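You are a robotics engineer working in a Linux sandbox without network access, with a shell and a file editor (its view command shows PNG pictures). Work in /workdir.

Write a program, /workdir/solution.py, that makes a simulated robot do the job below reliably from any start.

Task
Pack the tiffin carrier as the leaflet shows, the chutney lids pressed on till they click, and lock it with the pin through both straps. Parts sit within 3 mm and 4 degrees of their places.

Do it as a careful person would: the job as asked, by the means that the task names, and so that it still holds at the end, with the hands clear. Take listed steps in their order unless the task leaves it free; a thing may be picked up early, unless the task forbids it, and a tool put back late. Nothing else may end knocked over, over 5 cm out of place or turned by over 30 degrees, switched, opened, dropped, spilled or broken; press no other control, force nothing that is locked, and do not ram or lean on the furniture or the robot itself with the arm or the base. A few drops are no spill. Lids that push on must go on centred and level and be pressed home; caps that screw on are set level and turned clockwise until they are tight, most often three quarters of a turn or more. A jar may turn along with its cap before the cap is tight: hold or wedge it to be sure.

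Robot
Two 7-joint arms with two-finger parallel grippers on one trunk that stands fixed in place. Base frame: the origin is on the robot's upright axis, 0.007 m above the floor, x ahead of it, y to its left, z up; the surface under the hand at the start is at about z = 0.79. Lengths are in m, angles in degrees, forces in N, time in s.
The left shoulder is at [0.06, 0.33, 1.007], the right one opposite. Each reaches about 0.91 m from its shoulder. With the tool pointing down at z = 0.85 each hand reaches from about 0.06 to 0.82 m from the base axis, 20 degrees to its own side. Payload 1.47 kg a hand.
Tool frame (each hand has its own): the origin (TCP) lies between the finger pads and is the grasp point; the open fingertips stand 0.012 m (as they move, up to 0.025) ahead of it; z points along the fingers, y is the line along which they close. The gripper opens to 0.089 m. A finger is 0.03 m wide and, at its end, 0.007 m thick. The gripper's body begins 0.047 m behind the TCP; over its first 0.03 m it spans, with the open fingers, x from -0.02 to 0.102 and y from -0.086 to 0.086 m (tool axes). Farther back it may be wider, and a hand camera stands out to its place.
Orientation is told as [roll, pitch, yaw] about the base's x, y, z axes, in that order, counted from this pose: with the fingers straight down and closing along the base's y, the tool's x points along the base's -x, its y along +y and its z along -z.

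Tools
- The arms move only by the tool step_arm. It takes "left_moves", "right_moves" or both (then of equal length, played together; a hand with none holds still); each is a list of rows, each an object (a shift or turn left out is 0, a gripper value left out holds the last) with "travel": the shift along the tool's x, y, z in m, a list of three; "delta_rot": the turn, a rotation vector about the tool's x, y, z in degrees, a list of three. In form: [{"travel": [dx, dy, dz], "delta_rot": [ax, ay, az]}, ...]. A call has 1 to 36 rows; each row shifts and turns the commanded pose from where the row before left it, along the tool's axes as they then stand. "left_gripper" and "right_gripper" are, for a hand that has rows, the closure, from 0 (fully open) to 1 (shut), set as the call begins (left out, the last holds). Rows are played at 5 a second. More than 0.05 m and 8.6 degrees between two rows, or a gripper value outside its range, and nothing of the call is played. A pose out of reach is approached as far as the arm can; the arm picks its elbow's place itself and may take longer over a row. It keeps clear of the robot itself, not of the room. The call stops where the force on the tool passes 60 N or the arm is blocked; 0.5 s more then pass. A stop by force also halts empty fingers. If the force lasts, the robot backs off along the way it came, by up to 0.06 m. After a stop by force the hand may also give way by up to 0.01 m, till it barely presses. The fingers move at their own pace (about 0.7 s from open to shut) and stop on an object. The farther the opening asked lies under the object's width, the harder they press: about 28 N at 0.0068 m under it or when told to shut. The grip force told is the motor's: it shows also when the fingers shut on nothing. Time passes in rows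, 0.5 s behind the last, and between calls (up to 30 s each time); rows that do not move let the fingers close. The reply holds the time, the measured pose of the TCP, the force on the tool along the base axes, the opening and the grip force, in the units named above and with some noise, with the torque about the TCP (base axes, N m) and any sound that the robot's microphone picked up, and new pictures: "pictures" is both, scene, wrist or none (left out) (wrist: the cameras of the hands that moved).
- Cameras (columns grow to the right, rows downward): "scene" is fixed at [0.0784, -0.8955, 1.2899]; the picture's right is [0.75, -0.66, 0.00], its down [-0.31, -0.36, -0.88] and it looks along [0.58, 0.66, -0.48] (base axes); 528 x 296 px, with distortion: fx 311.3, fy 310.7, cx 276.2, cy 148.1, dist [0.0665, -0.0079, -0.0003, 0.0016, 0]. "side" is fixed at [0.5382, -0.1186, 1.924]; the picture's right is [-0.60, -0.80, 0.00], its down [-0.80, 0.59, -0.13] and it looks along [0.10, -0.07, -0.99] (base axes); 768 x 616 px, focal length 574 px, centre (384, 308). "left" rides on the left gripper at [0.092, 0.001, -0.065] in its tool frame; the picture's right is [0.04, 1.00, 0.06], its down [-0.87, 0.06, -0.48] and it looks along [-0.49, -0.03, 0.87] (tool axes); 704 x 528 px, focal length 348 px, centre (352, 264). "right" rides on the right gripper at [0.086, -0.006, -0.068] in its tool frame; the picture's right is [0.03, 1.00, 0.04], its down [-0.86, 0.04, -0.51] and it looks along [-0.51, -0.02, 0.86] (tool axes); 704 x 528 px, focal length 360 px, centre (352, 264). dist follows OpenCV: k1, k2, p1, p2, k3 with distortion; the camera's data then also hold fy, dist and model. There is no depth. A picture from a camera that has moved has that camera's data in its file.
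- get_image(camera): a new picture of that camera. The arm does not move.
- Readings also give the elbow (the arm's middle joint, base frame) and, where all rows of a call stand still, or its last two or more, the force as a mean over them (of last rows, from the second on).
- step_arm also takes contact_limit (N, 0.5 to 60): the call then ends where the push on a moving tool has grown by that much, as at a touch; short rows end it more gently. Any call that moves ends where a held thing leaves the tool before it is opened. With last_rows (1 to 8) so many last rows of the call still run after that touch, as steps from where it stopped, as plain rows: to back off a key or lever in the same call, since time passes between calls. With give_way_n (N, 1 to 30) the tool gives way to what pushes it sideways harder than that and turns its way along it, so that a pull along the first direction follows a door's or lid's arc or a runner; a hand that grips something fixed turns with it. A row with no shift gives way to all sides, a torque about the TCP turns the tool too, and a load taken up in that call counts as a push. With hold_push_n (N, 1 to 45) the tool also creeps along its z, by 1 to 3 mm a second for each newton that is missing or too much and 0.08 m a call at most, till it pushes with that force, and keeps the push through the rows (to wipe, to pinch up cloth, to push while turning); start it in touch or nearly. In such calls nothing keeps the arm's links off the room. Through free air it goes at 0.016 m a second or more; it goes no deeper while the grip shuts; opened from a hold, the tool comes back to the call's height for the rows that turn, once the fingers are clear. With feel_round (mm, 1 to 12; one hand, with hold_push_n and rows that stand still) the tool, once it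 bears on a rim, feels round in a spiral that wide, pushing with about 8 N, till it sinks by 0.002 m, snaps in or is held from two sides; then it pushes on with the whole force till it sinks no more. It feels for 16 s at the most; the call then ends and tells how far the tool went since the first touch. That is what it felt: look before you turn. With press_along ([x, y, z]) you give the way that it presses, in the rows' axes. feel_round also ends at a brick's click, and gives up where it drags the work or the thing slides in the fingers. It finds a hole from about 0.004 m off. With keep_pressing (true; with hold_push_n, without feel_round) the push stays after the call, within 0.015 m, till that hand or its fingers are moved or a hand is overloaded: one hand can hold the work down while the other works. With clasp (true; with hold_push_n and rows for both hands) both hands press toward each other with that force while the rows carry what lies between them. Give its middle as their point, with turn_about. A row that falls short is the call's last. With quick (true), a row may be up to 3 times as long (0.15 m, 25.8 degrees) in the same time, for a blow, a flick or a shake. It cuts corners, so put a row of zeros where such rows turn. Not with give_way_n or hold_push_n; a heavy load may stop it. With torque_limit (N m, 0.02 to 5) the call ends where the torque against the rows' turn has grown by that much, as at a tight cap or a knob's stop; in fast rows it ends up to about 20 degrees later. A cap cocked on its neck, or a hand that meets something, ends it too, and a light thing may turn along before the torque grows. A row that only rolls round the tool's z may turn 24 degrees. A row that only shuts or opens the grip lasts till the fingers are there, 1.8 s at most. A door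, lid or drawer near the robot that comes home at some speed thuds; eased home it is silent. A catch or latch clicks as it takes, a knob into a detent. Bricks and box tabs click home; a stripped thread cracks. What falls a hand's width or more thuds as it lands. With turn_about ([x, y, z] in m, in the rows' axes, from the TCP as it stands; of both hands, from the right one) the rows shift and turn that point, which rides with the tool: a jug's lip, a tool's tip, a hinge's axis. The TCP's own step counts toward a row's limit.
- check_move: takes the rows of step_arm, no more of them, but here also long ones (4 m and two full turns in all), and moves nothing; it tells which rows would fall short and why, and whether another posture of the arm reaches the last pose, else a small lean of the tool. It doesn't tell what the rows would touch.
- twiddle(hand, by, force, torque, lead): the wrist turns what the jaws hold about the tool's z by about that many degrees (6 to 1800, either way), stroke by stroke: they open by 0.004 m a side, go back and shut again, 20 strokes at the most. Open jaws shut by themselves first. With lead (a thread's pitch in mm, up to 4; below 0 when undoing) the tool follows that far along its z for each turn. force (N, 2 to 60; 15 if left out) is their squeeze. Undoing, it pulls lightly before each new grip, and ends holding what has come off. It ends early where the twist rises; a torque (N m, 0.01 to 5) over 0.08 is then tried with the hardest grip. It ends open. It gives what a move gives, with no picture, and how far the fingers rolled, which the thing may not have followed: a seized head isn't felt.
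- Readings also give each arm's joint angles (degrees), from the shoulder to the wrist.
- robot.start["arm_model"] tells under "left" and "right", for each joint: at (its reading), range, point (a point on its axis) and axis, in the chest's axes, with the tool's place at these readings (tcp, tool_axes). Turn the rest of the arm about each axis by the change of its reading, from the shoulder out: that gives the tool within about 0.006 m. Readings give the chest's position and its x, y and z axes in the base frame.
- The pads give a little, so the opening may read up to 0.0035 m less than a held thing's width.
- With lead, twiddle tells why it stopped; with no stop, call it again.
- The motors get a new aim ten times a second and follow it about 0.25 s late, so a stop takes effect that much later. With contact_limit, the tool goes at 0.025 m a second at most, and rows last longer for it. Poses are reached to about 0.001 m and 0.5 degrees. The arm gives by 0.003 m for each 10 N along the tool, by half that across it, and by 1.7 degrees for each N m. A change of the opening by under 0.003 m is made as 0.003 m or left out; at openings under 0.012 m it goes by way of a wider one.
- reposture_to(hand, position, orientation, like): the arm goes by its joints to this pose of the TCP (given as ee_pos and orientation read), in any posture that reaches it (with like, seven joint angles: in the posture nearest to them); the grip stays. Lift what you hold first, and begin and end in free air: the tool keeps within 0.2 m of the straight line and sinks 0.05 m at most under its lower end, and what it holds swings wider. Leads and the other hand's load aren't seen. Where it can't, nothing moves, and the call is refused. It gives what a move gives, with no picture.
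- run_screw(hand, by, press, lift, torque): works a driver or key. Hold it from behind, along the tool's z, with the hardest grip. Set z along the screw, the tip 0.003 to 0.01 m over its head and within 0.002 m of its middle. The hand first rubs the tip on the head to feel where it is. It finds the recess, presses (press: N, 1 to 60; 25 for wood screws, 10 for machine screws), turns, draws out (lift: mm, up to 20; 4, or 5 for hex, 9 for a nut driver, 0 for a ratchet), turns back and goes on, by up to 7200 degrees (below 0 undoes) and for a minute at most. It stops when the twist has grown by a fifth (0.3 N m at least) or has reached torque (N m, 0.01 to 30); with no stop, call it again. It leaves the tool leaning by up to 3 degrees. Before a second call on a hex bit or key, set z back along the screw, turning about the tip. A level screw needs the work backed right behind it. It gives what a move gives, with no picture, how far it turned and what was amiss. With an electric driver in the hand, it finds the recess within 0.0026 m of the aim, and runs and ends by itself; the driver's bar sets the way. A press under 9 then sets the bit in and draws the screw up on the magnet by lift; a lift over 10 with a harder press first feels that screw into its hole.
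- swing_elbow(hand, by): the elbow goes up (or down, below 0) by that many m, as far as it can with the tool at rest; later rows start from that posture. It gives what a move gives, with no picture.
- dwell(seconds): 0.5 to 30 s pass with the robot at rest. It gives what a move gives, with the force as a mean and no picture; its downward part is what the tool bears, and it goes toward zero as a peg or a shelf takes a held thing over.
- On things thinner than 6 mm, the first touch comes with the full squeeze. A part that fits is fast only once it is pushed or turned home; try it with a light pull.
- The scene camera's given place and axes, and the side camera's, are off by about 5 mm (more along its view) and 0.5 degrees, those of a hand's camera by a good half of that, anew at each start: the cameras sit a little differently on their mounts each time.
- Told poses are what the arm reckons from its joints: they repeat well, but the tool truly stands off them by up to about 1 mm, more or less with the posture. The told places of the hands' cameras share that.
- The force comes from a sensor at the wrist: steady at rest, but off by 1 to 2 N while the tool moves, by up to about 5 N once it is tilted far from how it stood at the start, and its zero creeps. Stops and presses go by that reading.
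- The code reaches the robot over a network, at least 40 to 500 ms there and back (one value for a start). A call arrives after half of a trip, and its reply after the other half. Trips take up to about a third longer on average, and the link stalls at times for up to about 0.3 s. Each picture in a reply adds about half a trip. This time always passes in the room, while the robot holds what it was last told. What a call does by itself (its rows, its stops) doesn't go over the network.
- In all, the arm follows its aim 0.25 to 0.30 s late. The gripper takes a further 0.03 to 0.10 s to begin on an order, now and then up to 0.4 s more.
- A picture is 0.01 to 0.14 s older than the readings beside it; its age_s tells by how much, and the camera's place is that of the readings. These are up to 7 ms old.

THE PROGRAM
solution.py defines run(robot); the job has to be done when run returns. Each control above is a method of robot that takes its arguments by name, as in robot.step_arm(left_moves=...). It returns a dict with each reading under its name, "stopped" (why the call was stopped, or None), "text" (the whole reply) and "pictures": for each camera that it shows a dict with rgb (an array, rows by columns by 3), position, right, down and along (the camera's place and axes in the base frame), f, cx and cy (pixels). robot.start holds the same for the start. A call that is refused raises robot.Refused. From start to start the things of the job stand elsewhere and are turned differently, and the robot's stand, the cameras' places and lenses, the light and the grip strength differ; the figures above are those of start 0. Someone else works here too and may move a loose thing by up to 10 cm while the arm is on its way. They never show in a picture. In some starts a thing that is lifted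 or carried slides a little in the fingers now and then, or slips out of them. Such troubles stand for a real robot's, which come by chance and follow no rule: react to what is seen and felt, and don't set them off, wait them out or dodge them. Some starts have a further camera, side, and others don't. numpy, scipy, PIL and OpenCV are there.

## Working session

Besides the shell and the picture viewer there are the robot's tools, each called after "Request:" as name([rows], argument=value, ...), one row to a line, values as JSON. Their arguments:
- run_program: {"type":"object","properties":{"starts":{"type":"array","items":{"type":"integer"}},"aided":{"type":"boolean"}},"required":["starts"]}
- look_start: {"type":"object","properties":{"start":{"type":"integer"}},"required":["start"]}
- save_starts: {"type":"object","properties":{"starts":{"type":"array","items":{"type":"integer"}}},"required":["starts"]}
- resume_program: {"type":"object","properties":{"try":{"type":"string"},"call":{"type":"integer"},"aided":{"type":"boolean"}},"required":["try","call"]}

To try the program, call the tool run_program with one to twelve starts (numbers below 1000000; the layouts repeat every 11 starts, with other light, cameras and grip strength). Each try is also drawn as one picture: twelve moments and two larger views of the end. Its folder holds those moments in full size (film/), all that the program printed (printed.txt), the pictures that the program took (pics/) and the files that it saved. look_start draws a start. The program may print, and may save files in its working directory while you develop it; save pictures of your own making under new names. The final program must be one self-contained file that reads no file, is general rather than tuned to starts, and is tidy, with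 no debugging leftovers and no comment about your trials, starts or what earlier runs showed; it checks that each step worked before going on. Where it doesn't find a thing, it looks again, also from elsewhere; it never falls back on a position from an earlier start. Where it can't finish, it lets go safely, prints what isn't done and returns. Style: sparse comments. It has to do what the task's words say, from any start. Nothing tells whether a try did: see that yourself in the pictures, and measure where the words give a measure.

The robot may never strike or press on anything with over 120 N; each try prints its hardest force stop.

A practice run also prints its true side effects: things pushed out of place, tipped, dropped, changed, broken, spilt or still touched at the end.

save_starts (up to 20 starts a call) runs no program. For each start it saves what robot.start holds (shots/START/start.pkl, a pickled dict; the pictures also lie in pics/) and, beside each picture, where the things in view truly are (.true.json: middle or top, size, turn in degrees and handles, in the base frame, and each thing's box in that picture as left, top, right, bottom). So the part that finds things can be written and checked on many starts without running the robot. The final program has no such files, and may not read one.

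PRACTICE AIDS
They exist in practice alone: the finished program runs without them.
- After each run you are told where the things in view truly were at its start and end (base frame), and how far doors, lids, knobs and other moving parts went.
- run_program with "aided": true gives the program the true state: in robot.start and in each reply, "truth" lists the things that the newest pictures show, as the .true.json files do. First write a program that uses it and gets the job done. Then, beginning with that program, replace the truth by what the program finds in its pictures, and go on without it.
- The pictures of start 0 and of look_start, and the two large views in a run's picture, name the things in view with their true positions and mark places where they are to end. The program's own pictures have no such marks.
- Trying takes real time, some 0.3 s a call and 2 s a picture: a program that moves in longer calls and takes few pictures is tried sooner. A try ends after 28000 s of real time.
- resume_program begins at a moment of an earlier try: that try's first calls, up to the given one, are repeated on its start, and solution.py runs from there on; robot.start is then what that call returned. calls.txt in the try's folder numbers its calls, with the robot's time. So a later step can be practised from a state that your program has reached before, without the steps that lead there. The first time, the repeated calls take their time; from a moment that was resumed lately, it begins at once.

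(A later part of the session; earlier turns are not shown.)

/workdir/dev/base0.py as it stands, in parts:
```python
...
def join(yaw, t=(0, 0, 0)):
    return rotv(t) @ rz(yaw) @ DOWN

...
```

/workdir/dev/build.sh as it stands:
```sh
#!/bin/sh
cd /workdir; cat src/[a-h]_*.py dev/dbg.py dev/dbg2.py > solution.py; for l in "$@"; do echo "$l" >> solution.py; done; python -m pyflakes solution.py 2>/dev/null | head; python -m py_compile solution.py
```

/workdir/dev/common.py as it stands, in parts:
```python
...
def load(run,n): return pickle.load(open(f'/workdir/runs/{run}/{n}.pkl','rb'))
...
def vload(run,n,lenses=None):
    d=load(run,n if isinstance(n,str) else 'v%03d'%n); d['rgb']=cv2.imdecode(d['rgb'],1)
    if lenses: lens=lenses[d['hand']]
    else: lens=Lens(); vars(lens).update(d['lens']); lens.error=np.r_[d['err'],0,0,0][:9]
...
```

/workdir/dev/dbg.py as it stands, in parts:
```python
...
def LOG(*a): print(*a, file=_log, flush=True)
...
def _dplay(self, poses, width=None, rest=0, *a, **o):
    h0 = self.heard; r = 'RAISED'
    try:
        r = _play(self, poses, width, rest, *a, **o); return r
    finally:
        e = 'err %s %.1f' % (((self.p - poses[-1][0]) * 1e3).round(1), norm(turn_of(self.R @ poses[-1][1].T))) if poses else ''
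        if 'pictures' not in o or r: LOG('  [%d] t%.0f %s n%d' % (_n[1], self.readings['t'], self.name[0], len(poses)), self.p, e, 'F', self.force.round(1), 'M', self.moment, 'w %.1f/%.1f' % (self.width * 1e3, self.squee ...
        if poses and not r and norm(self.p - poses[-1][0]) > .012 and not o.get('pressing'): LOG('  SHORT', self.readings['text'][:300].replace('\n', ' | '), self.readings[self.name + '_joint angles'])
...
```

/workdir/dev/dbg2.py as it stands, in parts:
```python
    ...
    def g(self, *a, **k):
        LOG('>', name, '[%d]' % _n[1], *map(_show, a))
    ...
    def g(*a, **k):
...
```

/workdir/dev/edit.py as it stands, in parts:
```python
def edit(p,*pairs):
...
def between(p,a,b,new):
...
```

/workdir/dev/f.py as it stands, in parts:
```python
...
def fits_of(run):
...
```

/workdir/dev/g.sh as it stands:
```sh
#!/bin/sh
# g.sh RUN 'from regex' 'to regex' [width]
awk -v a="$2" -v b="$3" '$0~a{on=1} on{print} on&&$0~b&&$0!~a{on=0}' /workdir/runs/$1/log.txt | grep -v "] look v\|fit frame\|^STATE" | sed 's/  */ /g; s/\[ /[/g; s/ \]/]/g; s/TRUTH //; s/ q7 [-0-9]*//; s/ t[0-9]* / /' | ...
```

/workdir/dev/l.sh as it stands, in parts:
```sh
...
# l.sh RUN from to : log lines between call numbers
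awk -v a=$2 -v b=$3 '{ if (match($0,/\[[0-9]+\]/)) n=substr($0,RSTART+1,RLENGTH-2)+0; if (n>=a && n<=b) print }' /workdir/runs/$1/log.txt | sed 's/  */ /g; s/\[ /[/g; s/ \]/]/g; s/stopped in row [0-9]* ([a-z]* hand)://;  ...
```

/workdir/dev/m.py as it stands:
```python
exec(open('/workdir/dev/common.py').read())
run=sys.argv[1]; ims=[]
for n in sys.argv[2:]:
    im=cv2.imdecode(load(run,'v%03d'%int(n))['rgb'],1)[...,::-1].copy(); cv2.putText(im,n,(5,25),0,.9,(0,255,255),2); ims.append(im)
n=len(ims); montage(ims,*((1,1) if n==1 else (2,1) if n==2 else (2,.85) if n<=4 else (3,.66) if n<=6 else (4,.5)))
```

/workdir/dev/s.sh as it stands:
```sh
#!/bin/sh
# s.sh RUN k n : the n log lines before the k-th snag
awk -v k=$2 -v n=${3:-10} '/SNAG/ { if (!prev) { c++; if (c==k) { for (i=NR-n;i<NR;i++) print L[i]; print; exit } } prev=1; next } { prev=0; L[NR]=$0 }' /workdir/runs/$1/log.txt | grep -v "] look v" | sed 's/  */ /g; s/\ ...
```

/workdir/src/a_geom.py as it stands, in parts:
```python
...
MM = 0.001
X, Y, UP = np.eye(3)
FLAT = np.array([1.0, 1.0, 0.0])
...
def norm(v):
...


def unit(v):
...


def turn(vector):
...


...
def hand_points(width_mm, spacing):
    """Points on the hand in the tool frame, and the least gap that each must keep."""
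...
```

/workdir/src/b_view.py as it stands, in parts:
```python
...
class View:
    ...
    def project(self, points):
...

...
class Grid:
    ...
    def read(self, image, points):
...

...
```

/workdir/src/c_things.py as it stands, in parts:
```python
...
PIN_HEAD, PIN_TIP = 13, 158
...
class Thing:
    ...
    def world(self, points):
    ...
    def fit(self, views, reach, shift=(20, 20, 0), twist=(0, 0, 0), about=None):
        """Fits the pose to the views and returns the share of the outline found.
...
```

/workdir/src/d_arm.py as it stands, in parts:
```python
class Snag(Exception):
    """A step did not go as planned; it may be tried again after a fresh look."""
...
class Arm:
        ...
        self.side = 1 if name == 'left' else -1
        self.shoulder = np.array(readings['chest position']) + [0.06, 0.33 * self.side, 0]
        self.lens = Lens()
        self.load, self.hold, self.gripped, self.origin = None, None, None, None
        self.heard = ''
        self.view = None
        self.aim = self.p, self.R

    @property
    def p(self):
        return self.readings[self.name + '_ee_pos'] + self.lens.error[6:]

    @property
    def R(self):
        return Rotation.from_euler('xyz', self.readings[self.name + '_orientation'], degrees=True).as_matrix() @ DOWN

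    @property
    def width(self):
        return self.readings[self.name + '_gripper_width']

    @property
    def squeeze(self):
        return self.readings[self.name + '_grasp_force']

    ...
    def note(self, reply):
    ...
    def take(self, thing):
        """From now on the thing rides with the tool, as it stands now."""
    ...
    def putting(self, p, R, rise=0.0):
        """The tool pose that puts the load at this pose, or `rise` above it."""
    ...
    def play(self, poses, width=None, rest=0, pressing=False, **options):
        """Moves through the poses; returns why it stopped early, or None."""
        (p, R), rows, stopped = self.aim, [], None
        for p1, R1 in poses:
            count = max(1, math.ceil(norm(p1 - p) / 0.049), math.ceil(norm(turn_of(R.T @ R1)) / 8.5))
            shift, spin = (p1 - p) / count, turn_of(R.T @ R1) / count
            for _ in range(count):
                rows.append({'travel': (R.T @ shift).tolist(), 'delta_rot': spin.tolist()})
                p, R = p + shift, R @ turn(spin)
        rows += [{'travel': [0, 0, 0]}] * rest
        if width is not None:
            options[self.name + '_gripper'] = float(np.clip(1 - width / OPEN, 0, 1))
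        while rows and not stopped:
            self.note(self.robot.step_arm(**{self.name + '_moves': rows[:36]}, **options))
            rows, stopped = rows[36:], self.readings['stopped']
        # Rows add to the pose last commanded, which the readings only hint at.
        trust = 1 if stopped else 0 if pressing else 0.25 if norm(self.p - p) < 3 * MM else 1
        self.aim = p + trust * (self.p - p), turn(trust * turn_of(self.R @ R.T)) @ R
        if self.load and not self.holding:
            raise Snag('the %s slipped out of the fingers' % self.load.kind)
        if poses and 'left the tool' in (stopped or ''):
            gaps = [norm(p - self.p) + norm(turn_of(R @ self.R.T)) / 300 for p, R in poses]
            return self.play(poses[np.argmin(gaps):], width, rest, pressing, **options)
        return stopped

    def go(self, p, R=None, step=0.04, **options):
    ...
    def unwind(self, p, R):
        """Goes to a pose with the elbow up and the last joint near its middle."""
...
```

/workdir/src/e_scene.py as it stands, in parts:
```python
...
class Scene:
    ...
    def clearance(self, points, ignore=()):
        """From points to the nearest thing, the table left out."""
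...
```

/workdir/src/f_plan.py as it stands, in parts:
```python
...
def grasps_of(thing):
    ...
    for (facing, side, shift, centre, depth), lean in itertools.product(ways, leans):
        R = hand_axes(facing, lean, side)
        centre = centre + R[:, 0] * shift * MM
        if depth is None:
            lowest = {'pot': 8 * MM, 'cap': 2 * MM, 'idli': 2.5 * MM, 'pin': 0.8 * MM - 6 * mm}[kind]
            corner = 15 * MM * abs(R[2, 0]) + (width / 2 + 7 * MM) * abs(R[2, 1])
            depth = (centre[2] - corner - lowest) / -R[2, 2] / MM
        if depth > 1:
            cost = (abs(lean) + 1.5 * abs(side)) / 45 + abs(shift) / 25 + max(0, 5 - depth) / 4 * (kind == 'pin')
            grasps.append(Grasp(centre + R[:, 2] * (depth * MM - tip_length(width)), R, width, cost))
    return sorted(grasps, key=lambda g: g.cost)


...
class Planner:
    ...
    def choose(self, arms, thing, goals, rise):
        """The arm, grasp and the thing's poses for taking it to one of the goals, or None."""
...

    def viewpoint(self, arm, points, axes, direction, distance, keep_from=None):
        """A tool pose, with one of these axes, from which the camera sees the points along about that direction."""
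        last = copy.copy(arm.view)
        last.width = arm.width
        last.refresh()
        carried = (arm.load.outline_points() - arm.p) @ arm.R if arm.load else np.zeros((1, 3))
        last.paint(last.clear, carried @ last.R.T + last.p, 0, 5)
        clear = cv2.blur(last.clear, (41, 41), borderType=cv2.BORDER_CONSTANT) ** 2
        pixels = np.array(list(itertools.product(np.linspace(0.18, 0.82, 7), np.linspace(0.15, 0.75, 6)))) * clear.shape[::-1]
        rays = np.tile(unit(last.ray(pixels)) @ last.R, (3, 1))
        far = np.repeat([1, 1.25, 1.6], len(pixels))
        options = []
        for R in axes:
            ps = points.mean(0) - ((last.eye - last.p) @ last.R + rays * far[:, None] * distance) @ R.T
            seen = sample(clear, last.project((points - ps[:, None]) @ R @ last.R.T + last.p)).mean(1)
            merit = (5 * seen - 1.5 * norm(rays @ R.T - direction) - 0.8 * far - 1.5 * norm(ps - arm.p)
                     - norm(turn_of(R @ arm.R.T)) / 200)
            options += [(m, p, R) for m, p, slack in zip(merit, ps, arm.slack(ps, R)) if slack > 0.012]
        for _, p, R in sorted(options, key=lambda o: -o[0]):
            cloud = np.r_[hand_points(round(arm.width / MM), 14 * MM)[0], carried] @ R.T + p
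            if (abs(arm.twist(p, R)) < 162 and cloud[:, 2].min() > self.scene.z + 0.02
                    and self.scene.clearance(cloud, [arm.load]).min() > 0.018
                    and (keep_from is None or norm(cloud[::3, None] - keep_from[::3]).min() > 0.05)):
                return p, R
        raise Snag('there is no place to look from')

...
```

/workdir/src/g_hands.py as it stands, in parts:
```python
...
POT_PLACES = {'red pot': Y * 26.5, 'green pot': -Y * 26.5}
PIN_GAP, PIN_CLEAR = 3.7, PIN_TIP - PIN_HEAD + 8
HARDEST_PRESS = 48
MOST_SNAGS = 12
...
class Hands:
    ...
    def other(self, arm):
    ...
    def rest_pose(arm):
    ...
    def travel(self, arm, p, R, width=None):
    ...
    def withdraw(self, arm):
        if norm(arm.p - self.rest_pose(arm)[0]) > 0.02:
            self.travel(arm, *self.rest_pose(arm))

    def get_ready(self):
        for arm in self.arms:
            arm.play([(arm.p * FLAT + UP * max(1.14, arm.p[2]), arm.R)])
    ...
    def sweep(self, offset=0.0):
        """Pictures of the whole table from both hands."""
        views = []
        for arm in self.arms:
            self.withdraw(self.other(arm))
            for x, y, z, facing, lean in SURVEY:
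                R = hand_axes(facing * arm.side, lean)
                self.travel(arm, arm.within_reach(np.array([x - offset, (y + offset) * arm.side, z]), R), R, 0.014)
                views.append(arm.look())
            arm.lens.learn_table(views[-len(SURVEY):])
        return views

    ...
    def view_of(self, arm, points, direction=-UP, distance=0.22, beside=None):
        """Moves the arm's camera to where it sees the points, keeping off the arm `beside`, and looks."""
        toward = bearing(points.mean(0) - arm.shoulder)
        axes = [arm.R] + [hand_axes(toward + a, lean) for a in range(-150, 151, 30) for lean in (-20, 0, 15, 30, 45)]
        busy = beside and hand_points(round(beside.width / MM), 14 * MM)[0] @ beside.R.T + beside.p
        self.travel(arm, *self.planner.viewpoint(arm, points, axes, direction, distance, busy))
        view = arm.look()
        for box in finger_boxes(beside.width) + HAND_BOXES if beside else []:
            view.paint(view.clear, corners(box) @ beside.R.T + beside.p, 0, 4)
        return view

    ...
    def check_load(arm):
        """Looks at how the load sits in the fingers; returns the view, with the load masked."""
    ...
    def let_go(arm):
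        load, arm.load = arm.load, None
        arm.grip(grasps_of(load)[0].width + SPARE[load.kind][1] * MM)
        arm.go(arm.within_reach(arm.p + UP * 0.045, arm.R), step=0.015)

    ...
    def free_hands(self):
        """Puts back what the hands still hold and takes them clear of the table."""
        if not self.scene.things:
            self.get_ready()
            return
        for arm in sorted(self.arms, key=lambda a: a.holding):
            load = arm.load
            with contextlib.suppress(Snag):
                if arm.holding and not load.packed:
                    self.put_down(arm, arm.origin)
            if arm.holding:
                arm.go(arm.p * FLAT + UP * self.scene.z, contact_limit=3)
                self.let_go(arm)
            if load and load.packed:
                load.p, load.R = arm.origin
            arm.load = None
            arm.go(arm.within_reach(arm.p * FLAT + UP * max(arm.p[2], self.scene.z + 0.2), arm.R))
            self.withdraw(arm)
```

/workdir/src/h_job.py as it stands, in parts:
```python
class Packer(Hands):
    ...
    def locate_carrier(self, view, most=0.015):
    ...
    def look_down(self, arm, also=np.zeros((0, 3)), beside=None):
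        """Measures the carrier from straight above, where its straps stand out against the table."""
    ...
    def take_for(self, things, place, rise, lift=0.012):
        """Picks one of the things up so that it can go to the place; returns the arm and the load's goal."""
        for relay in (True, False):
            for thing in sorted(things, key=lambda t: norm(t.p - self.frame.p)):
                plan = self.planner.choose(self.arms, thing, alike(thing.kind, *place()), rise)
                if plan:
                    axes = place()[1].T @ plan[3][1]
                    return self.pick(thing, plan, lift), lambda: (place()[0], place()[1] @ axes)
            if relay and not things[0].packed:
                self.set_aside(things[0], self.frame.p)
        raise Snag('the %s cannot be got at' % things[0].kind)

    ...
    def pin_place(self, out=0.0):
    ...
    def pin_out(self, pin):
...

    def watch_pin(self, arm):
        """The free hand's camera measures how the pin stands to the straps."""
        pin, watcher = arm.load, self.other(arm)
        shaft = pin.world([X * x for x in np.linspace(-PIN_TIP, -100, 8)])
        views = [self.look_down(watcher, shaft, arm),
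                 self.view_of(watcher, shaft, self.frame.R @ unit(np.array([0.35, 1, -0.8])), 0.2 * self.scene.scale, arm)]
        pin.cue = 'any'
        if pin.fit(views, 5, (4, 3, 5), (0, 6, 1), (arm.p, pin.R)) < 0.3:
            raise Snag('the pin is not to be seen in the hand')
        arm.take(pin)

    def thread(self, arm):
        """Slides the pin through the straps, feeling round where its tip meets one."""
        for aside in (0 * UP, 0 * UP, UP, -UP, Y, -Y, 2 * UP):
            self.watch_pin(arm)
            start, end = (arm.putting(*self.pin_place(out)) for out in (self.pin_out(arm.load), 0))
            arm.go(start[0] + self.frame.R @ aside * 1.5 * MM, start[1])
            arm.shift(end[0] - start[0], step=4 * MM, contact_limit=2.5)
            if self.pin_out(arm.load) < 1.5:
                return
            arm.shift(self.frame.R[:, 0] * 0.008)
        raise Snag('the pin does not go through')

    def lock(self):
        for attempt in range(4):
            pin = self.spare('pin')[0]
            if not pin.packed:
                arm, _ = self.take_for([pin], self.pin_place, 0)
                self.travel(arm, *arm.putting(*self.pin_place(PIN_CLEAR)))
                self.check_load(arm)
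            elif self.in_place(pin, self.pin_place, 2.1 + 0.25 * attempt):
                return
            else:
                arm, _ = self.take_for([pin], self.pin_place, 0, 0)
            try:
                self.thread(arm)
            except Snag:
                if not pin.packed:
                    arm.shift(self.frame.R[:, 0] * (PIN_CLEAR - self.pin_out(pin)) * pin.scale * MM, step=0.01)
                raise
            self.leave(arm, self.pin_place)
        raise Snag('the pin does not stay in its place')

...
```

```bash
cd /workdir && ls runs/014_start4 | grep -v "^v[0-9]" | head -20; sed -n '1,3p;112,116p' runs/014_start4/calls.txt | cut -c1-300; python - <<'EOF'
import pickle,glob
f=glob.glob('/workdir/shots/*/start.pkl')[0]
s=pickle.load(open(f,'rb'))
import numpy as np
for a in ('left','right'):
    m=s['arm_model'][a]; print(a,m['at'],m['range']); print(np.round(m['point'],3).tolist()); print(np.round(m['axis'],2).tolist())
EOF
grep -h "ODD" runs/0{08,09,10,11,12,13}_*/log.txt | sed 's/short by.*degrees//' | cut -c1-200 | awk '{$1="";print}' | sed 's/row [0-9]*//g' | cut -d'}' -f1 | sort | uniq -c | sort -rn | head; cat dev/common.py | head -30
```

```text
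calls.txt
film
film.png
fits.pkl
log.txt
pics
printed.txt
solution.py
state103.pkl
state144.pkl
state185.pkl
state226.pkl
state267.pkl
state308.pkl
state80.pkl
1 1.1 s step_arm
2 2.3 s step_arm
3 6.1 s reposture_to
112 284.2 s step_arm
113 285.1 s step_arm
114 286.3 s step_arm
115 287.2 s step_arm
116 288.0 s step_arm
left [27.87, 0.63, 5.43, 90.26, -0.06, 89.09, -146.73] [[-175.0, 175.0], [-116.0, 118.0], [-175.0, 175.0], [-3.0, 181.0], [-175.0, 175.0], [-95.0, 178.0], [-175.0, 175.0]]
[[0.06, 0.33, 0.0], [0.06, 0.33, 0.0], [0.063, 0.328, 0.293], [0.107, 0.3, 0.292], [0.394, 0.111, 0.365], [0.394, 0.111, 0.365], [0.458, 0.069, 0.268]]
[[0.0, 0.0, -1.0], [0.47, 0.88, 0.0], [-0.01, 0.01, -1.0], [0.55, 0.84, -0.0], [-0.84, 0.55, 0.02], [0.55, 0.84, 0.0], [-0.0, 0.0, 1.0]]
right [75.86, -49.63, -49.19, 122.62, -35.19, 93.95, -143.51] [[-175.0, 175.0], [-116.0, 118.0], [-175.0, 175.0], [-3.0, 181.0], [-175.0, 175.0], [-95.0, 178.0], [-175.0, 175.0]]
[[0.06, -0.33, 0.0], [0.06, -0.33, 0.0], [0.006, -0.546, 0.19], [0.049, -0.535, 0.216], [0.348, -0.372, 0.303], [0.348, -0.372, 0.303], [0.41, -0.327, 0.206]]
[[0.0, 0.0, 1.0], [-0.97, 0.24, 0.0], [-0.19, -0.74, 0.65], [-0.51, 0.64, 0.58], [0.81, 0.59, 0.07], [-0.59, 0.81, 0.0], [-0.0, 0.0, -1.0]]
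import glob,pickle,sys,time
for _f in sorted(glob.glob('/workdir/src/[a-y]_*.py')): exec(compile(open(_f).read(),_f,'exec'))
np.set_printoptions(precision=4,suppress=True,linewidth=200)
def load(run,n): return pickle.load(open(f'/workdir/runs/{run}/{n}.pkl','rb'))
def views_of(run,pat,lenses):
    out=[]
    for f in sorted(glob.glob(f'/workdir/runs/{run}/{pat}.pkl')):
        d=pickle.load(open(f,'rb')); v=View(d,lenses[d['hand']],d['p'],d['R'],d['w']); v.name=f.split('/')[-1][:-4]; v.truth=d['truth']; v.hand=d['hand']; out.append(v)
    return out
def setup(run):
    lenses={'left':Lens(),'right':Lens()}
    S=views_of(run,'s_*',lenses)
    for l in lenses.values(): l.learn_table([v for v in S if v.lens is l])
    return lenses,S
def montage(ims,k=3,scale=.7,name='a'):
    ims=list(ims)
    while len(ims)%k: ims.append(ims[0]*0)
    M=np.vstack([np.hstack(ims[i:i+k]) for i in range(0,len(ims),k)])
    cv2.imwrite(f'/workdir/v/{name}.png',cv2.resize(M,None,fx=scale,fy=scale,interpolation=cv2.INTER_AREA))
def bgr(v): return np.clip(v.rgb[...,::-1],0,255).astype(np.uint8).copy()
NAME={'tin':'tiffin tin','lid':'tiffin lid','frame':'tiffin frame','cap':'chutney pot lid','idli':'idli','pin':'locking pin'}
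def calibrated(k):
    run=f'007_start{k}'; lenses,S=setup(run); T=load(run,'truth'); C=views_of(run,'c_*',lenses)
    fr=T['tiffin frame'][0]; z0=fr['foot_top_z'][0]; s=fr['size'][0]/.128
    tr=[(n,t) for n in ('tin','lid','frame') for t in T[NAME[n]]]
    rings=[Thing('ring',np.r_[t['centre'][:2],z0+s*MM*PROFILE[n][0][1]],s) for n,t in tr]
    calibrate(S+C,rings)
    s=np.mean([r.scale*59/PROFILE[n][0][0] for r,(n,t) in zip(rings,tr)])
    z0=np.mean([r.p[2]-s*MM*PROFILE[n][0][1] for r,(n,t) in zip(rings,tr)])
    return lenses,S,C,views_of(run,'h_*',lenses),T,z0,sgrep: runs/011_*/log.txt: No such file or directory
```

```bash
cd /workdir && dev/g.sh 014_start2 '===== the lid$' 'in_place .373' 190 | tail -62
```

```text
===== the lid
> pack [330] lid [0. 0. 85.] 38 1.6000
> fetch [330] (lid) 0.0386
> pick [330] lid (left tilt0 ([0.5501 0.173 0.6968] )) 0.0120
 [331] r n22 [0.3999 -0.4603 1.2199] err [-0.1 -0.3 -0.1] 0.2 F [1.2 -0.3 0.2] M [-0.03 0.21 -0.01] w 0.0/22.4 
 [332] l n19 [0.5491 0.1741 0.858] err [-1. 1.2 -1.9] 0.3 F [0.9 0.2 -0.4] M [-0.1 0.09 0.] w 36.7/0.1 
 fit lid solid 0.85 moved [0.2 0.5 0.] [0. 0. 0.7] d [-0.2 -0. 0.1] tilt 0.0/0 v090
 [334] l n6 [0.5485 0.1734 0.7937] err [-1.3 0.5 -1.2] 0.3 F [0.7 0.7 -0.6] M [-0.1 0.01 0.] w 36.7/0.1 
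 fit lid solid 0.97 moved [0.2 -0.4 0.] [0. 0. 0.] d [-0. -0.4 0.1] tilt 0.0/0 v091
 [336] l n2 [0.5488 0.1727 0.7496] err [-1. -0.2 -0.3] 0.3 F [0.5 0.8 -0.2] M [-0.13 0.08 0.] w 36.7/0.0 3 
 [337] l n0 [0.5488 0.1728 0.7487] F [0.6 1. -0.1] M [-0.17 0.08 0.] w 13.3/27.6 
 [338] l n1 [0.5495 0.173 0.7615] err [0.2 0.1 -0.] 0.2 F [1. 0.7 -0.7] M [-0.09 0.13 -0.01] w 13.3/28.1 
< pick left
 [339] l n19 [0.537 -0.0008 0.8672] err [-0.1 0.1 0.3] 0.3 F [0.6 0.5 -1.7] M [-0.09 0.08 0.01] w 13.3/27.9 
 load lid [0.95, 0.95, 0.95, 0.73] moved(tool) [-0.8 -0.4 -0.2] [-0.1 0.3 -0.1] d [-1.3 0.6 -0.1] tilt 0.5/0 v092
 fit tin solid 0.63 moved [0.5 -0.6 0.] [0. 0. 0.] d [-0. -0.2 -0.3] tilt 0.0/0 v092
 [341] l n10 [0.6035 -0.0004 0.8741] err [0.3 0.2 0.5] 0.2 F [0.8 0.7 -1.3] M [-0.13 0.12 0.01] w 13.3/27.5 
 load lid [0.95, 0.95, 0.95, 0.95] moved(tool) [0.5 -0.1 0.3] [-0.1 -0.3 0.] d [-0.5 0.2 0.3] tilt 0.4/0 v093
 [343] l n1 [0.6023 -0.0011 0.8737] err [-0.1 -0.4 -0.3] 0.4 F [0.3 0.6 -0.8] M [-0.08 0.04 0.] w 13.3/28.0 
< fetch (left )
> seat [343] left 
 [344] l n0 [0.6024 -0.0011 0.8737] F [0.4 0.6 -0.8] M [-0.11 0.09 0.] w 13.3/27.7 
 [345] l n1 [0.6018 -0.0005 0.8434] err [0.2 0.3 -0.1] 0.5 F [0.5 0.2 -1.5] M [-0.03 0.08 0.01] w 13.3/28.0 4 
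 [346] l n1 [0.6015 -0.0009 0.8433] err [-0.1 -0.1 -0.2] 0.2 F [0.7 0.3 -1.] M [-0.05 0.1 0.] w 13.3/28.2 
 [347] l n8 [0.602 -0.0009 0.8359] err [0.4 -0.1 7.6] 0.2 F [0.5 0.7 0.2] M [-0.17 0.05 0.01] w 13.3/27.7 4 TOUCH 
< lower 0.0006
 [348] l n1 [0.602 -0.001 0.8359] err [-0.8 -0.2 0.] 0.0 F [0.4 0.4 0.3] M [-0.13 0.06 0.01] w 13.3/28.3 
 [349] l n0 [0.6022 -0.0002 0.8356] F [0.3 0.6 0.1] M [-0.11 0.06 0.] w 29.2/0.1 
 [350] l n3 [0.6019 -0.0001 0.8805] err [-0.3 0.1 -0.1] 0.0 F [0.7 0.4 -0.4] M [-0.06 0.11 0.01] w 29.2/0.0 
> in_place [350] lid 1.8500
 [351] l n7 [0.5425 -0.0009 0.9486] err [0.5 0.4 0.2] 0.1 F [0.5 0.9 0.7] M [-0.13 0.07 0.] w 29.2/0.1 
 down v094 [0.91] play [0. -0.2] top d [-0.7 0.3 -0.5] tilt 0.0/0 frame 0.90 d [-0.7 0.5 -0.1] yaw -90.1 -90.0 eye [3. 6. 332.]
 [353] l n7 [0.5972 -0.0039 0.9028] err [0.1 -0.1 0.] 0.2 F [0.7 0.6 0.] M [-0.09 0.09 0.] w 29.2/0.1 
 fit lid solid 0.76 moved [-0.2 0.2 0.6] [0.3 -0.6 0.] d [-1.1 0.4 0.1] tilt 0.6/0 v095
< in_place True
===== the pin
> lock [354]
> pick [354] pin (right tilt12 ([0.8044 -0.1742 0.7029] )) 0.0120
 [355] l n21 [0.3984 0.4606 1.2195] err [-1.6 0.6 -0.5] 0.2 F [0.6 0.8 -0.1] M [-0.06 0.12 0.02] w 29.2/0.1 
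 [356] r n28 [0.7839 -0.1755 0.8015] err [0.7 0.1 0.2] 0.3 F [1.6 0.4 -0.1] M [-0.02 0.12 0.02] w 26.0/0.1 
 fit pin solid 0.58 moved [1. 1.8 0.] [-0. -0. 0.3] d [0.6 -0.1 -0.4] tilt 1.0/1 v096
 [358] r n6 [0.8004 -0.1776 0.7416] err [0.5 -0.2 -0.3] 0.0 F [1.2 0.3 0.1] M [-0.03 0.15 0.02] w 26.0/0.0 
 fit pin solid 0.49 moved [-0.1 -0.8 0.] [0. 0. 0.] d [0.5 -0.9 -0.4] tilt 1.0/1 v097
 [360] r n1 [0.8001 -0.1779 0.7252] err [0.2 -0.5 0.4] 0.1 F [1.4 0.3 1.] M [-0.03 0.18 0.01] w 26.0/0.0 3 
 [361] r n0 [0.8 -0.1777 0.7242] F [1.1 0.3 0.7] M [-0.04 0.18 0.01] w 13.9/27.6 
 [362] r n1 [0.8004 -0.1778 0.7366] err [0.4 -0.2 -0.1] 0.1 F [1.3 0. 0.1] M [-0.01 0.2 0.03] w 13.9/28.1 
< pick right
 [363] r n19 [0.5974 -0.2414 0.8173] err [0.1 0.5 -0.3] 0.2 F [1.2 0.2 -0.4] M [-0.05 0.16 0.03] w 13.9/27.8 
 load pin [0.98, 0.98, 0.42, 0.41] moved(tool) [-0.2 0. -0.8] [0. -0.3 0.1] d [0.1 0.1 -0.5] tilt 0.3/0 v098
> thread [364] right
> watch_pin [364] right
 [365] l n22 [0.5433 -0.0243 0.9494] err [0.9 0.4 0.1] 0.1 F [0.9 -0.1 -0.1] M [-0.04 0.15 0.02] w 29.2/0.0 
 down v099 [0.91] play [-0.4 -0.1] top d [-0.4 0.6 -0.5] tilt 0.0/0 frame 0.82 d [-0. 0.7 -0.1] yaw -89.7 -90.0 eye [29. 7. 333.]
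 [367] l n14 [0.4605 -0.0654 0.8394] err [1. 0.5 -0.7] 0.2 F [1.6 0.2 -0.1] M [-0.07 0.16 0.07] w 29.2/0.1 
 fit pin any 0.74 moved [0.6 -0.2 -2.6] [-0.5 0. -0.1] d [0.9 -0.1 -3.8] tilt 0.8/0 v100
 [369] r n1 [0.5989 -0.2415 0.8198] err [-0.4 0.3 0.3] 0.2 F [1. 0.2 -0.3] M [-0.05 0.14 0.02] w 13.9/27.8 
 [371] r n39 [0.5986 -0.0855 0.8177] err [0.2 0.7 -1.9] 0.2 F [1.2 0.1 -0.2] M [-0.02 0.18 0.03] w 13.9/27.7 2.5 
 [372] r n0 [0.5986 -0.0859 0.8176] F [1.3 0.1 0.2] M [0. 0.21 0.03] w 26.0/0.0 
 [373] r n3 [0.5992 -0.0855 0.8618] err [0.6 0.4 -0.8] 0.0 F [1. -0.1 0.1] M [0.01 0.15 0.03] w 26.0/0.0 
> in_place [373] pin 2.3500
```

View /workdir/runs/014_start2/film.png

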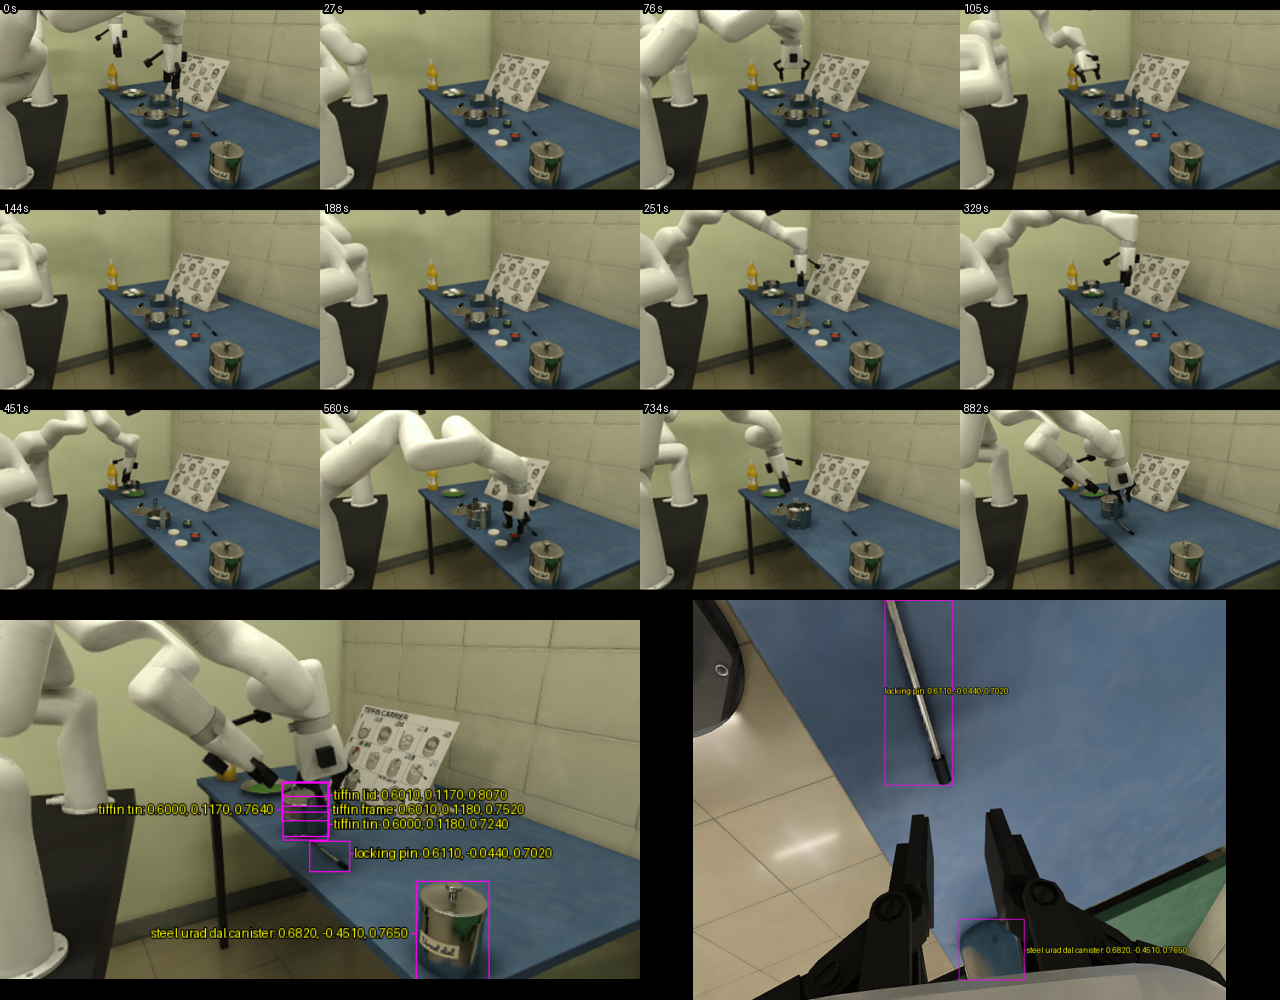

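```bash
cd /workdir && python dev/f.py 014_start2 98 99 100 && cp v/a.png v/b.png && python dev/m.py 014_start2 100
```

```text
(no output)
```

View /workdir/v/b.png

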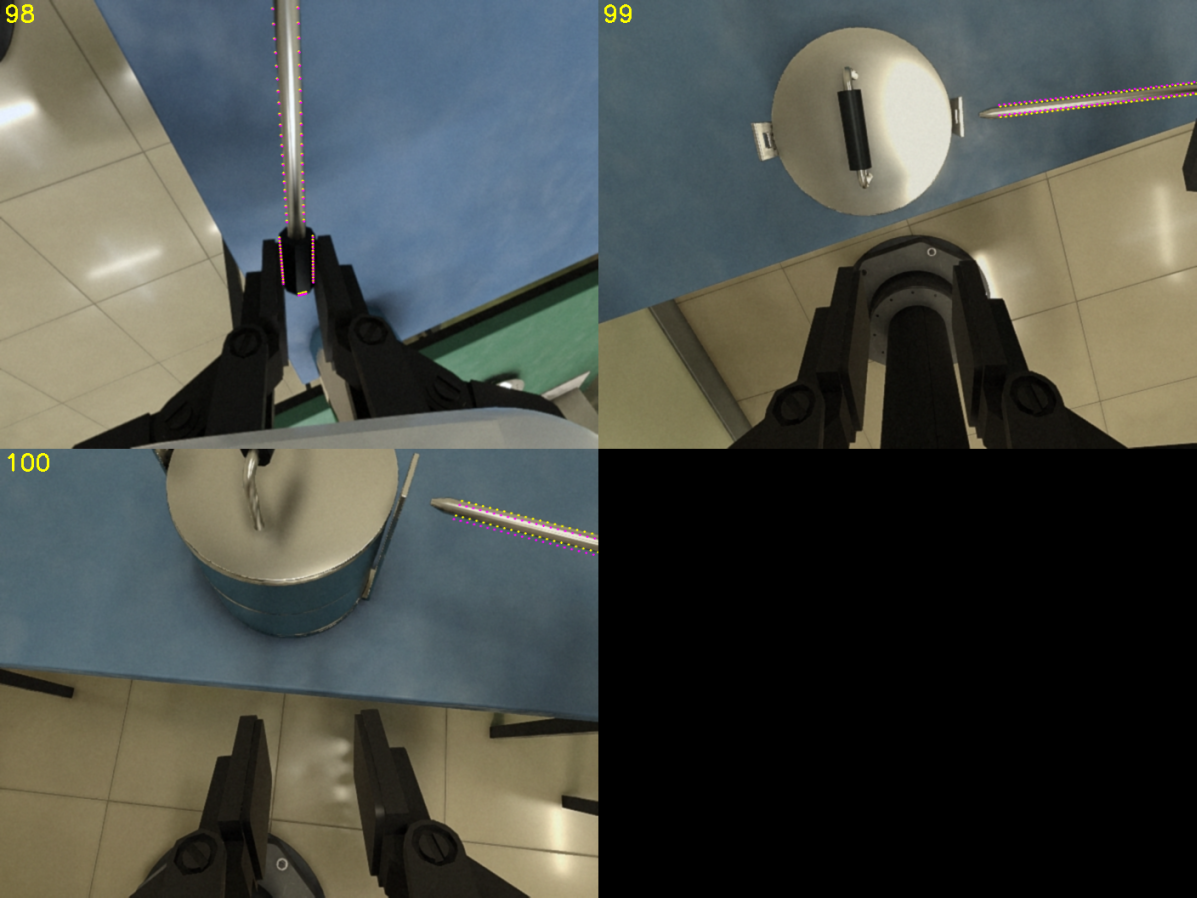

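```bash
cd /workdir && sed -n 30,80p dev/common.py && cat > /tmp/t.py <<'EOF'
import sys; sys.argv=['x']; __name__='x'
exec(open('/workdir/dev/f.py').read())
run='014_start2'; F=fits_of(run)
f=[f for f in F if f[1].kind=='pin' and len(f[0])==2][-1]
pin=copy.copy(f[1]); pin.p,pin.R=f[2],f[3]
ims=[]
for n in (99,100):
    v=vload(run,n)
    c=v.project(pin.world([[-140,0,0]]))[0].astype(int)
    im=cv2.imdecode(load(run,'v%03d'%n)['rgb'],1)[...,::-1]
    ims.append(cv2.resize(im[max(0,c[1]-40):c[1]+40,c[0]-70:c[0]+70],(700,400),interpolation=cv2.INTER_CUBIC))
cv2.imwrite('/workdir/v/a.png',np.hstack(ims))
EOF
python /tmp/t.py
```

```text
    return lenses,S,C,views_of(run,'h_*',lenses),T,z0,s
def draw(im,v,th,col=(0,255,255),zoom=1,org=(0,0)):
    for (P,_,_),cue in th.outlines(v):
        for u in v.project(th.world(P)): cv2.circle(im,tuple((((u-org+.5)*zoom-.5)*16).astype(int)),12,col,-1,cv2.LINE_AA,4)
    return im
def zoomed(v,ths,half=None,size=480):
    uv=np.concatenate([v.project(th.world(P)) for th in ths for (P,_,_),_ in th.outlines(v)]); uv=np.clip(uv,0,[703,527])
    c=((uv.min(0)+uv.max(0))/2).round(); half=half or int((uv.max(0)-uv.min(0)).max()*.55+8)
    im=cv2.resize(cv2.getRectSubPix(bgr(v),(2*half,2*half),(c[0]-.5,c[1]-.5)),(size,size),interpolation=cv2.INTER_CUBIC)
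    for th in ths: draw(im,v,th,(255,0,255),size/2/half,c-half)
    return im
def vload(run,n,lenses=None):
    d=load(run,n if isinstance(n,str) else 'v%03d'%n); d['rgb']=cv2.imdecode(d['rgb'],1)
    if lenses: lens=lenses[d['hand']]
    else: lens=Lens(); vars(lens).update(d['lens']); lens.error=np.r_[d['err'],0,0,0][:9]
    v=View(d,lens,d['p'],d['R'],d['w']); v.truth=d['truth']; v.hand=d['hand']; v.name=str(n); return v
def survey_views(k):
    lenses={'left':Lens(),'right':Lens()}
    S=[vload(f'008_start{k}',i,lenses) for i in range(8)]
    for l in lenses.values(): l.learn_table([v for v in S if v.lens is l])
    return lenses,S,load(f'007_start{k%11}','truth')
def state_of(run,n):
    d,lenses,done=load(run,'state%d'%n); sc=Scene(); th=d.pop('things'); d.pop('grid'); vars(sc).update(d)
    for t in th:
        T=Thing(t['kind'],t['p'],t['scale']); t.pop('hull'); vars(T).update(t); sc.things.append(T)
    return sc
```

View /workdir/v/a.png

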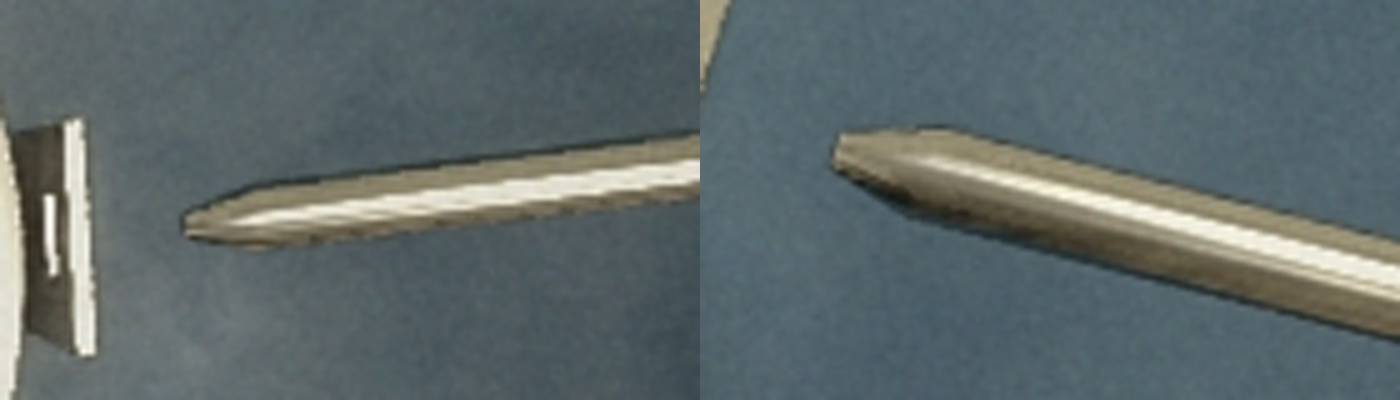

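```bash
cd /workdir && cat > /tmp/t.py <<'EOF'
import sys; sys.argv=['x']; __name__='x'
exec(open('/workdir/dev/f.py').read())
run='014_start2'; F=fits_of(run)
f=[f for f in F if f[1].kind=='pin' and len(f[0])==2][-1]
V=[vload(run,n) for n in (99,100)]; own=vload(run,98)
T=[u for u in V[0].truth if u['name']=='locking pin'][0]; print(T)
for cue in ('solid','any'):
  for tilt in (-4,-2,-1,0,1,2,4):
    pin=copy.copy(f[1]); pin.p,pin.R=f[2],f[3]@turn(Y*tilt); pin.cue=cue
    s=pin.fit(V,8,(2,2,1),(0,6,1),(pin.p,pin.R))
    print(cue,tilt,round(s,2),((pin.world([-72.5,0,0])-T['centre'])*1e3).round(1),'tip z',pin.world([-158,0,0])[2].round(4),'head z',pin.p[2].round(4))
for tilt in (-4,-2,-1,0,1,2,4):
    pin=copy.copy(f[1]); pin.p,pin.R=f[2],f[3]@turn(Y*tilt); pin.cue='any'
    s=pin.fit([own],3,(1,1,2),(0,6,1),(pin.p,pin.R))
    print('own',tilt,round(s,2),((pin.world([-72.5,0,0])-T['centre'])*1e3).round(1),'tip z',pin.world([-158,0,0])[2].round(4),'head z',pin.p[2].round(4))
fr=[u for u in V[0].truth if u['name']=='tiffin frame'][0]; print(fr)
EOF
python /tmp/t.py
```

```text
{'name': 'locking pin', 'centre': [0.602, -0.164, 0.797], 'size': [0.173, 0.013, 0.013], 'yaw': -90.0, 'tilt': 0, 'foot_top_z': [0.789, 0.804]}
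solid -4 0.98 [-0.4  0.   0.1] tip z 0.7972 head z 0.7971
solid -2 0.98 [-0.4  0.1  0.1] tip z 0.7972 head z 0.7971
solid -1 0.98 [-0.4  0.1  0.1] tip z 0.7972 head z 0.797
solid 0 0.97 [-0.4  0.1  0.1] tip z 0.7972 head z 0.797
solid 1 0.99 [-0.4  0.1  0.1] tip z 0.7972 head z 0.797
solid 2 0.99 [-0.4  0.1  0.1] tip z 0.7972 head z 0.797
solid 4 0.97 [-0.4  0.2  0.1] tip z 0.7972 head z 0.797
any -4 0.77 [ 0.1  0.1 -2.7] tip z 0.7915 head z 0.7966
any -2 0.76 [ 0.1  0.1 -2.7] tip z 0.7916 head z 0.7966
any -1 0.76 [ 0.1  0.1 -2.7] tip z 0.7916 head z 0.7966
any 0 0.76 [ 0.1  0.1 -2.7] tip z 0.7916 head z 0.7966
any 1 0.79 [0.3 0.1 1.8] tip z 0.8008 head z 0.797
any 2 0.79 [0.3 0.1 1.8] tip z 0.8008 head z 0.797
any 4 0.68 [-0.1  0.   2.7] tip z 0.8034 head z 0.7966
own -4 0.61 [  1.   -0.4 -11.3] tip z 0.7733 head z 0.7962
own -2 1.0 [ 0.5  0.  -2.2] tip z 0.7927 head z 0.7966
own -1 1.0 [ 0.5  0.  -2. ] tip z 0.793 head z 0.7966
own 0 1.0 [ 0.5  0.  -1.9] tip z 0.7934 head z 0.7966
own 1 1.0 [ 0.4  0.  -1.7] tip z 0.7937 head z 0.7966
own 2 1.0 [ 0.4  0.  -1.5] tip z 0.794 head z 0.7967
own 4 1.0 [ 0.3 -0.  -1.2] tip z 0.7948 head z 0.7967
{'name': 'tiffin frame', 'centre': [0.603, -0.001, 0.753], 'size': [0.13, 0.12, 0.112], 'yaw': -90.0, 'tilt': 0, 'foot_top_z': [0.697, 0.809]}
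```

```bash
cd /workdir && cat > /tmp/e.py <<'EOF'
exec(open('/workdir/dev/edit.py').read())
between('src/h_job.py','    def watch_pin(','    def lock(','''    def watch_pin(self, arm):
        """Measures how the pin stands to the straps, with the free hand's camera till the other is over the carrier."""
        pin, watcher = arm.load, self.other(arm)
        view = self.check_load(arm)
        if self.pin_out(pin) < 40:
            self.locate_carrier(view)
            return
        shaft = pin.world([X * x for x in np.linspace(-PIN_TIP, -90, 8)])
        views = [self.look_down(watcher, shaft, arm),
                 self.view_of(watcher, shaft, self.frame.R @ unit(np.array([0.6, 1, -0.9])), 0.2 * self.scene.scale, arm)]
        self.withdraw(watcher)
        if pin.fit(views, 8, (2, 2, 1), (0, 6, 1), (pin.p, pin.R)) < 0.3:
            raise Snag('the pin is not to be seen in the hand')
        arm.take(pin)

    def slide(self, arm, out, slant):
        """Moves the pin along the line of the holes, in short stretches, till it is `out` mm from home or meets something."""
        start = self.pin_out(arm.load)
        for k, stop in enumerate(np.linspace(start, out, 2 + int(abs(out - start) / 23))):
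            p, R = self.pin_place(stop)
            if arm.go(*arm.putting(p, R @ turn(slant)), step=4 * MM, contact_limit=1.8 if k and out < start else 8):
                return

    def thread(self, arm):
        """Slides the pin through the straps by stages, feeling round where its tip meets one."""
        slants, goal = collections.deque([0 * Y, 0 * Y, Y, -Y, UP, -UP]), math.inf
        for _ in range(14):
            self.watch_pin(arm)
            out = self.pin_out(arm.load)
            if abs(out) < 1.2:
                return
            if out > goal + 3:
                self.slide(arm, out + 9, slants[0])
                slants.rotate(-1)
            goal = next((stage for stage in PIN_STAGES if stage < out - 3), 0)
            self.slide(arm, goal, slants[0])
        raise Snag('the pin does not go through')

''')
edit('src/h_job.py','''                self.travel(arm, *arm.putting(*self.pin_place(PIN_CLEAR)))
                self.check_load(arm)
''','''                self.travel(arm, *arm.putting(*self.pin_place(PIN_CLEAR)))
''','''        for relay in (True, False):
''','''        arms = self.arms[1:] if things[0].kind == 'pin' else self.arms
        for relay in (True, False):
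''','plan = self.planner.choose(self.arms, thing, alike','plan = self.planner.choose(arms, thing, alike')
edit('src/g_hands.py','PIN_GAP, PIN_CLEAR = 3.7, PIN_TIP - PIN_HEAD + 8\n','''# The gap behind the pin's head; how far out the pin is before the first strap, in it, before the second and in that.
PIN_GAP, PIN_CLEAR, PIN_STAGES = 3.7, 153, (131, 22, 7)
''','''        if norm(arm.p - self.rest_pose(arm)[0]) > 0.02:
            self.travel(arm, *self.rest_pose(arm))
''','''        if norm(arm.p - self.rest_pose(arm)[0]) > 0.02:
            self.travel(arm, *self.rest_pose(arm))
        if arm.wound:
            arm.unwind(*self.rest_pose(arm))
''','''        self.withdraw(self.other(arm))

        def pose''','''        self.withdraw(self.other(arm))
        if arm.wound:
            self.withdraw(arm)

        def pose''','''        busy = beside and hand_points(round(beside.width / MM), 14 * MM)[0] @ beside.R.T + beside.p
        self.travel(arm, *self.planner.viewpoint(arm, points, axes, direction, distance, busy))
''','''        self.travel(arm, *self.planner.viewpoint(arm, points, axes, direction, distance, beside))
''','''            if arm.holding:
                arm.go(arm.p * FLAT + UP * self.scene.z, contact_limit=3)
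                self.let_go(arm)
''','''            if arm.holding:
                arm.go(arm.p * FLAT + UP * self.scene.z, contact_limit=3)
            if arm.load:
                self.let_go(arm)
''','''            arm.load = None
            arm.go(arm.within''','''            arm.go(arm.within''')
edit('src/f_plan.py','distance, keep_from=None):','distance, beside=None):','''        for _, p, R in sorted(options, key=lambda o: -o[0]):
            cloud''','''        border = np.max((hand_points(30, 14 * MM)[0] @ beside.R[1] + beside.p[1]) * arm.side) + 0.04 if beside else -math.inf
        for _, p, R in sorted(options, key=lambda o: -o[0]):
            cloud''','''                    and self.scene.clearance(cloud, [arm.load]).min() > 0.018
                    and (keep_from is None or norm(cloud[::3, None] - keep_from[::3]).min() > 0.05)):''','''                    and np.min(cloud[:, 1] * arm.side) > border and self.scene.clearance(cloud, [arm.load]).min() > 0.018):''',
"max(0, 5 - depth) / 4 * (kind == 'pin')","(max(0, 5 - depth) / 4 + (facing == 0)) * (kind == 'pin')")
edit('src/d_arm.py','''    @property
    def clicked''','''    @property
    def wound(self):
        """Whether the shoulder has flipped over or turned so far that it may run into its stop."""
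        turned, bent = self.readings[self.name + '_joint angles'][:2]
        return abs(turned) > 125 or bent < -10

    @property
    def clicked''','''        trust = 1 if stopped else 0 if pressing else 0.25 if norm(self.p - p) < 3 * MM else 1
''','''        trust = min(0.25 + 4 * norm(p - self.aim[0]), 0.8) if norm(self.p - p) < 3 * MM else 1
        trust = 1 if stopped else 0 if pressing else trust
''','''            raise Snag('the %s slipped out of the fingers' % self.load.kind)''','''            # The fingers may yet close on it again.
            self.note(self.robot.dwell(seconds=1.5))
            raise Snag('the %s slipped in the fingers' % self.load.kind)''')
edit('dev/dbg.py',"'q7 %.0f' % self.readings[self.name + '_joint angles'][6]","'q7 ' + ','.join('%.0f' % q for q in self.readings[self.name + '_joint angles'])")
edit('dev/g.sh','q7 [-0-9]*','q7 [-0-9,]*')
edit('dev/s.sh','s/TRUTH //','s/TRUTH //; s/ q7 [-0-9,]*//')
edit('dev/l.sh',"sed 's/  */ /g;","sed 's/  */ /g; s/ q7 [-0-9,]*//;")
open('/workdir/dev/dbg.py','a').write('''_unw = Arm.unwind
def _dunw(self, p, R):
    q = self.readings[self.name + '_joint angles']; _unw(self, p, R); LOG('  [%d] UNWIND' % _n[1], self.name, q, self.readings[self.name + '_joint angles'])
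Arm.unwind = _dunw
''')
EOF
python /tmp/e.py && dev/build.sh "MOST_SNAGS = 7" && grep -n "trust" src/d_arm.py; ls runs/014_start2/state* runs/014_start0/state*
```

```text
125:        trust = min(0.25 + 4 * norm(p - self.aim[0]), 0.8) if norm(self.p - p) < 3 * MM else 1
126:        trust = 1 if stopped else 0 if pressing else trust
127:        self.aim = p + trust * (self.p - p), turn(trust * turn_of(self.R @ R.T)) @ R
runs/014_start0/state109.pkl
runs/014_start0/state170.pkl
runs/014_start0/state194.pkl
runs/014_start0/state213.pkl
runs/014_start0/state230.pkl
runs/014_start0/state266.pkl
runs/014_start0/state292.pkl
runs/014_start0/state328.pkl
runs/014_start0/state336.pkl
runs/014_start0/state68.pkl
runs/014_start2/state115.pkl
runs/014_start2/state192.pkl
runs/014_start2/state215.pkl
runs/014_start2/state235.pkl
runs/014_start2/state255.pkl
runs/014_start2/state291.pkl
runs/014_start2/state322.pkl
runs/014_start2/state330.pkl
runs/014_start2/state354.pkl
runs/014_start2/state92.pkl
```

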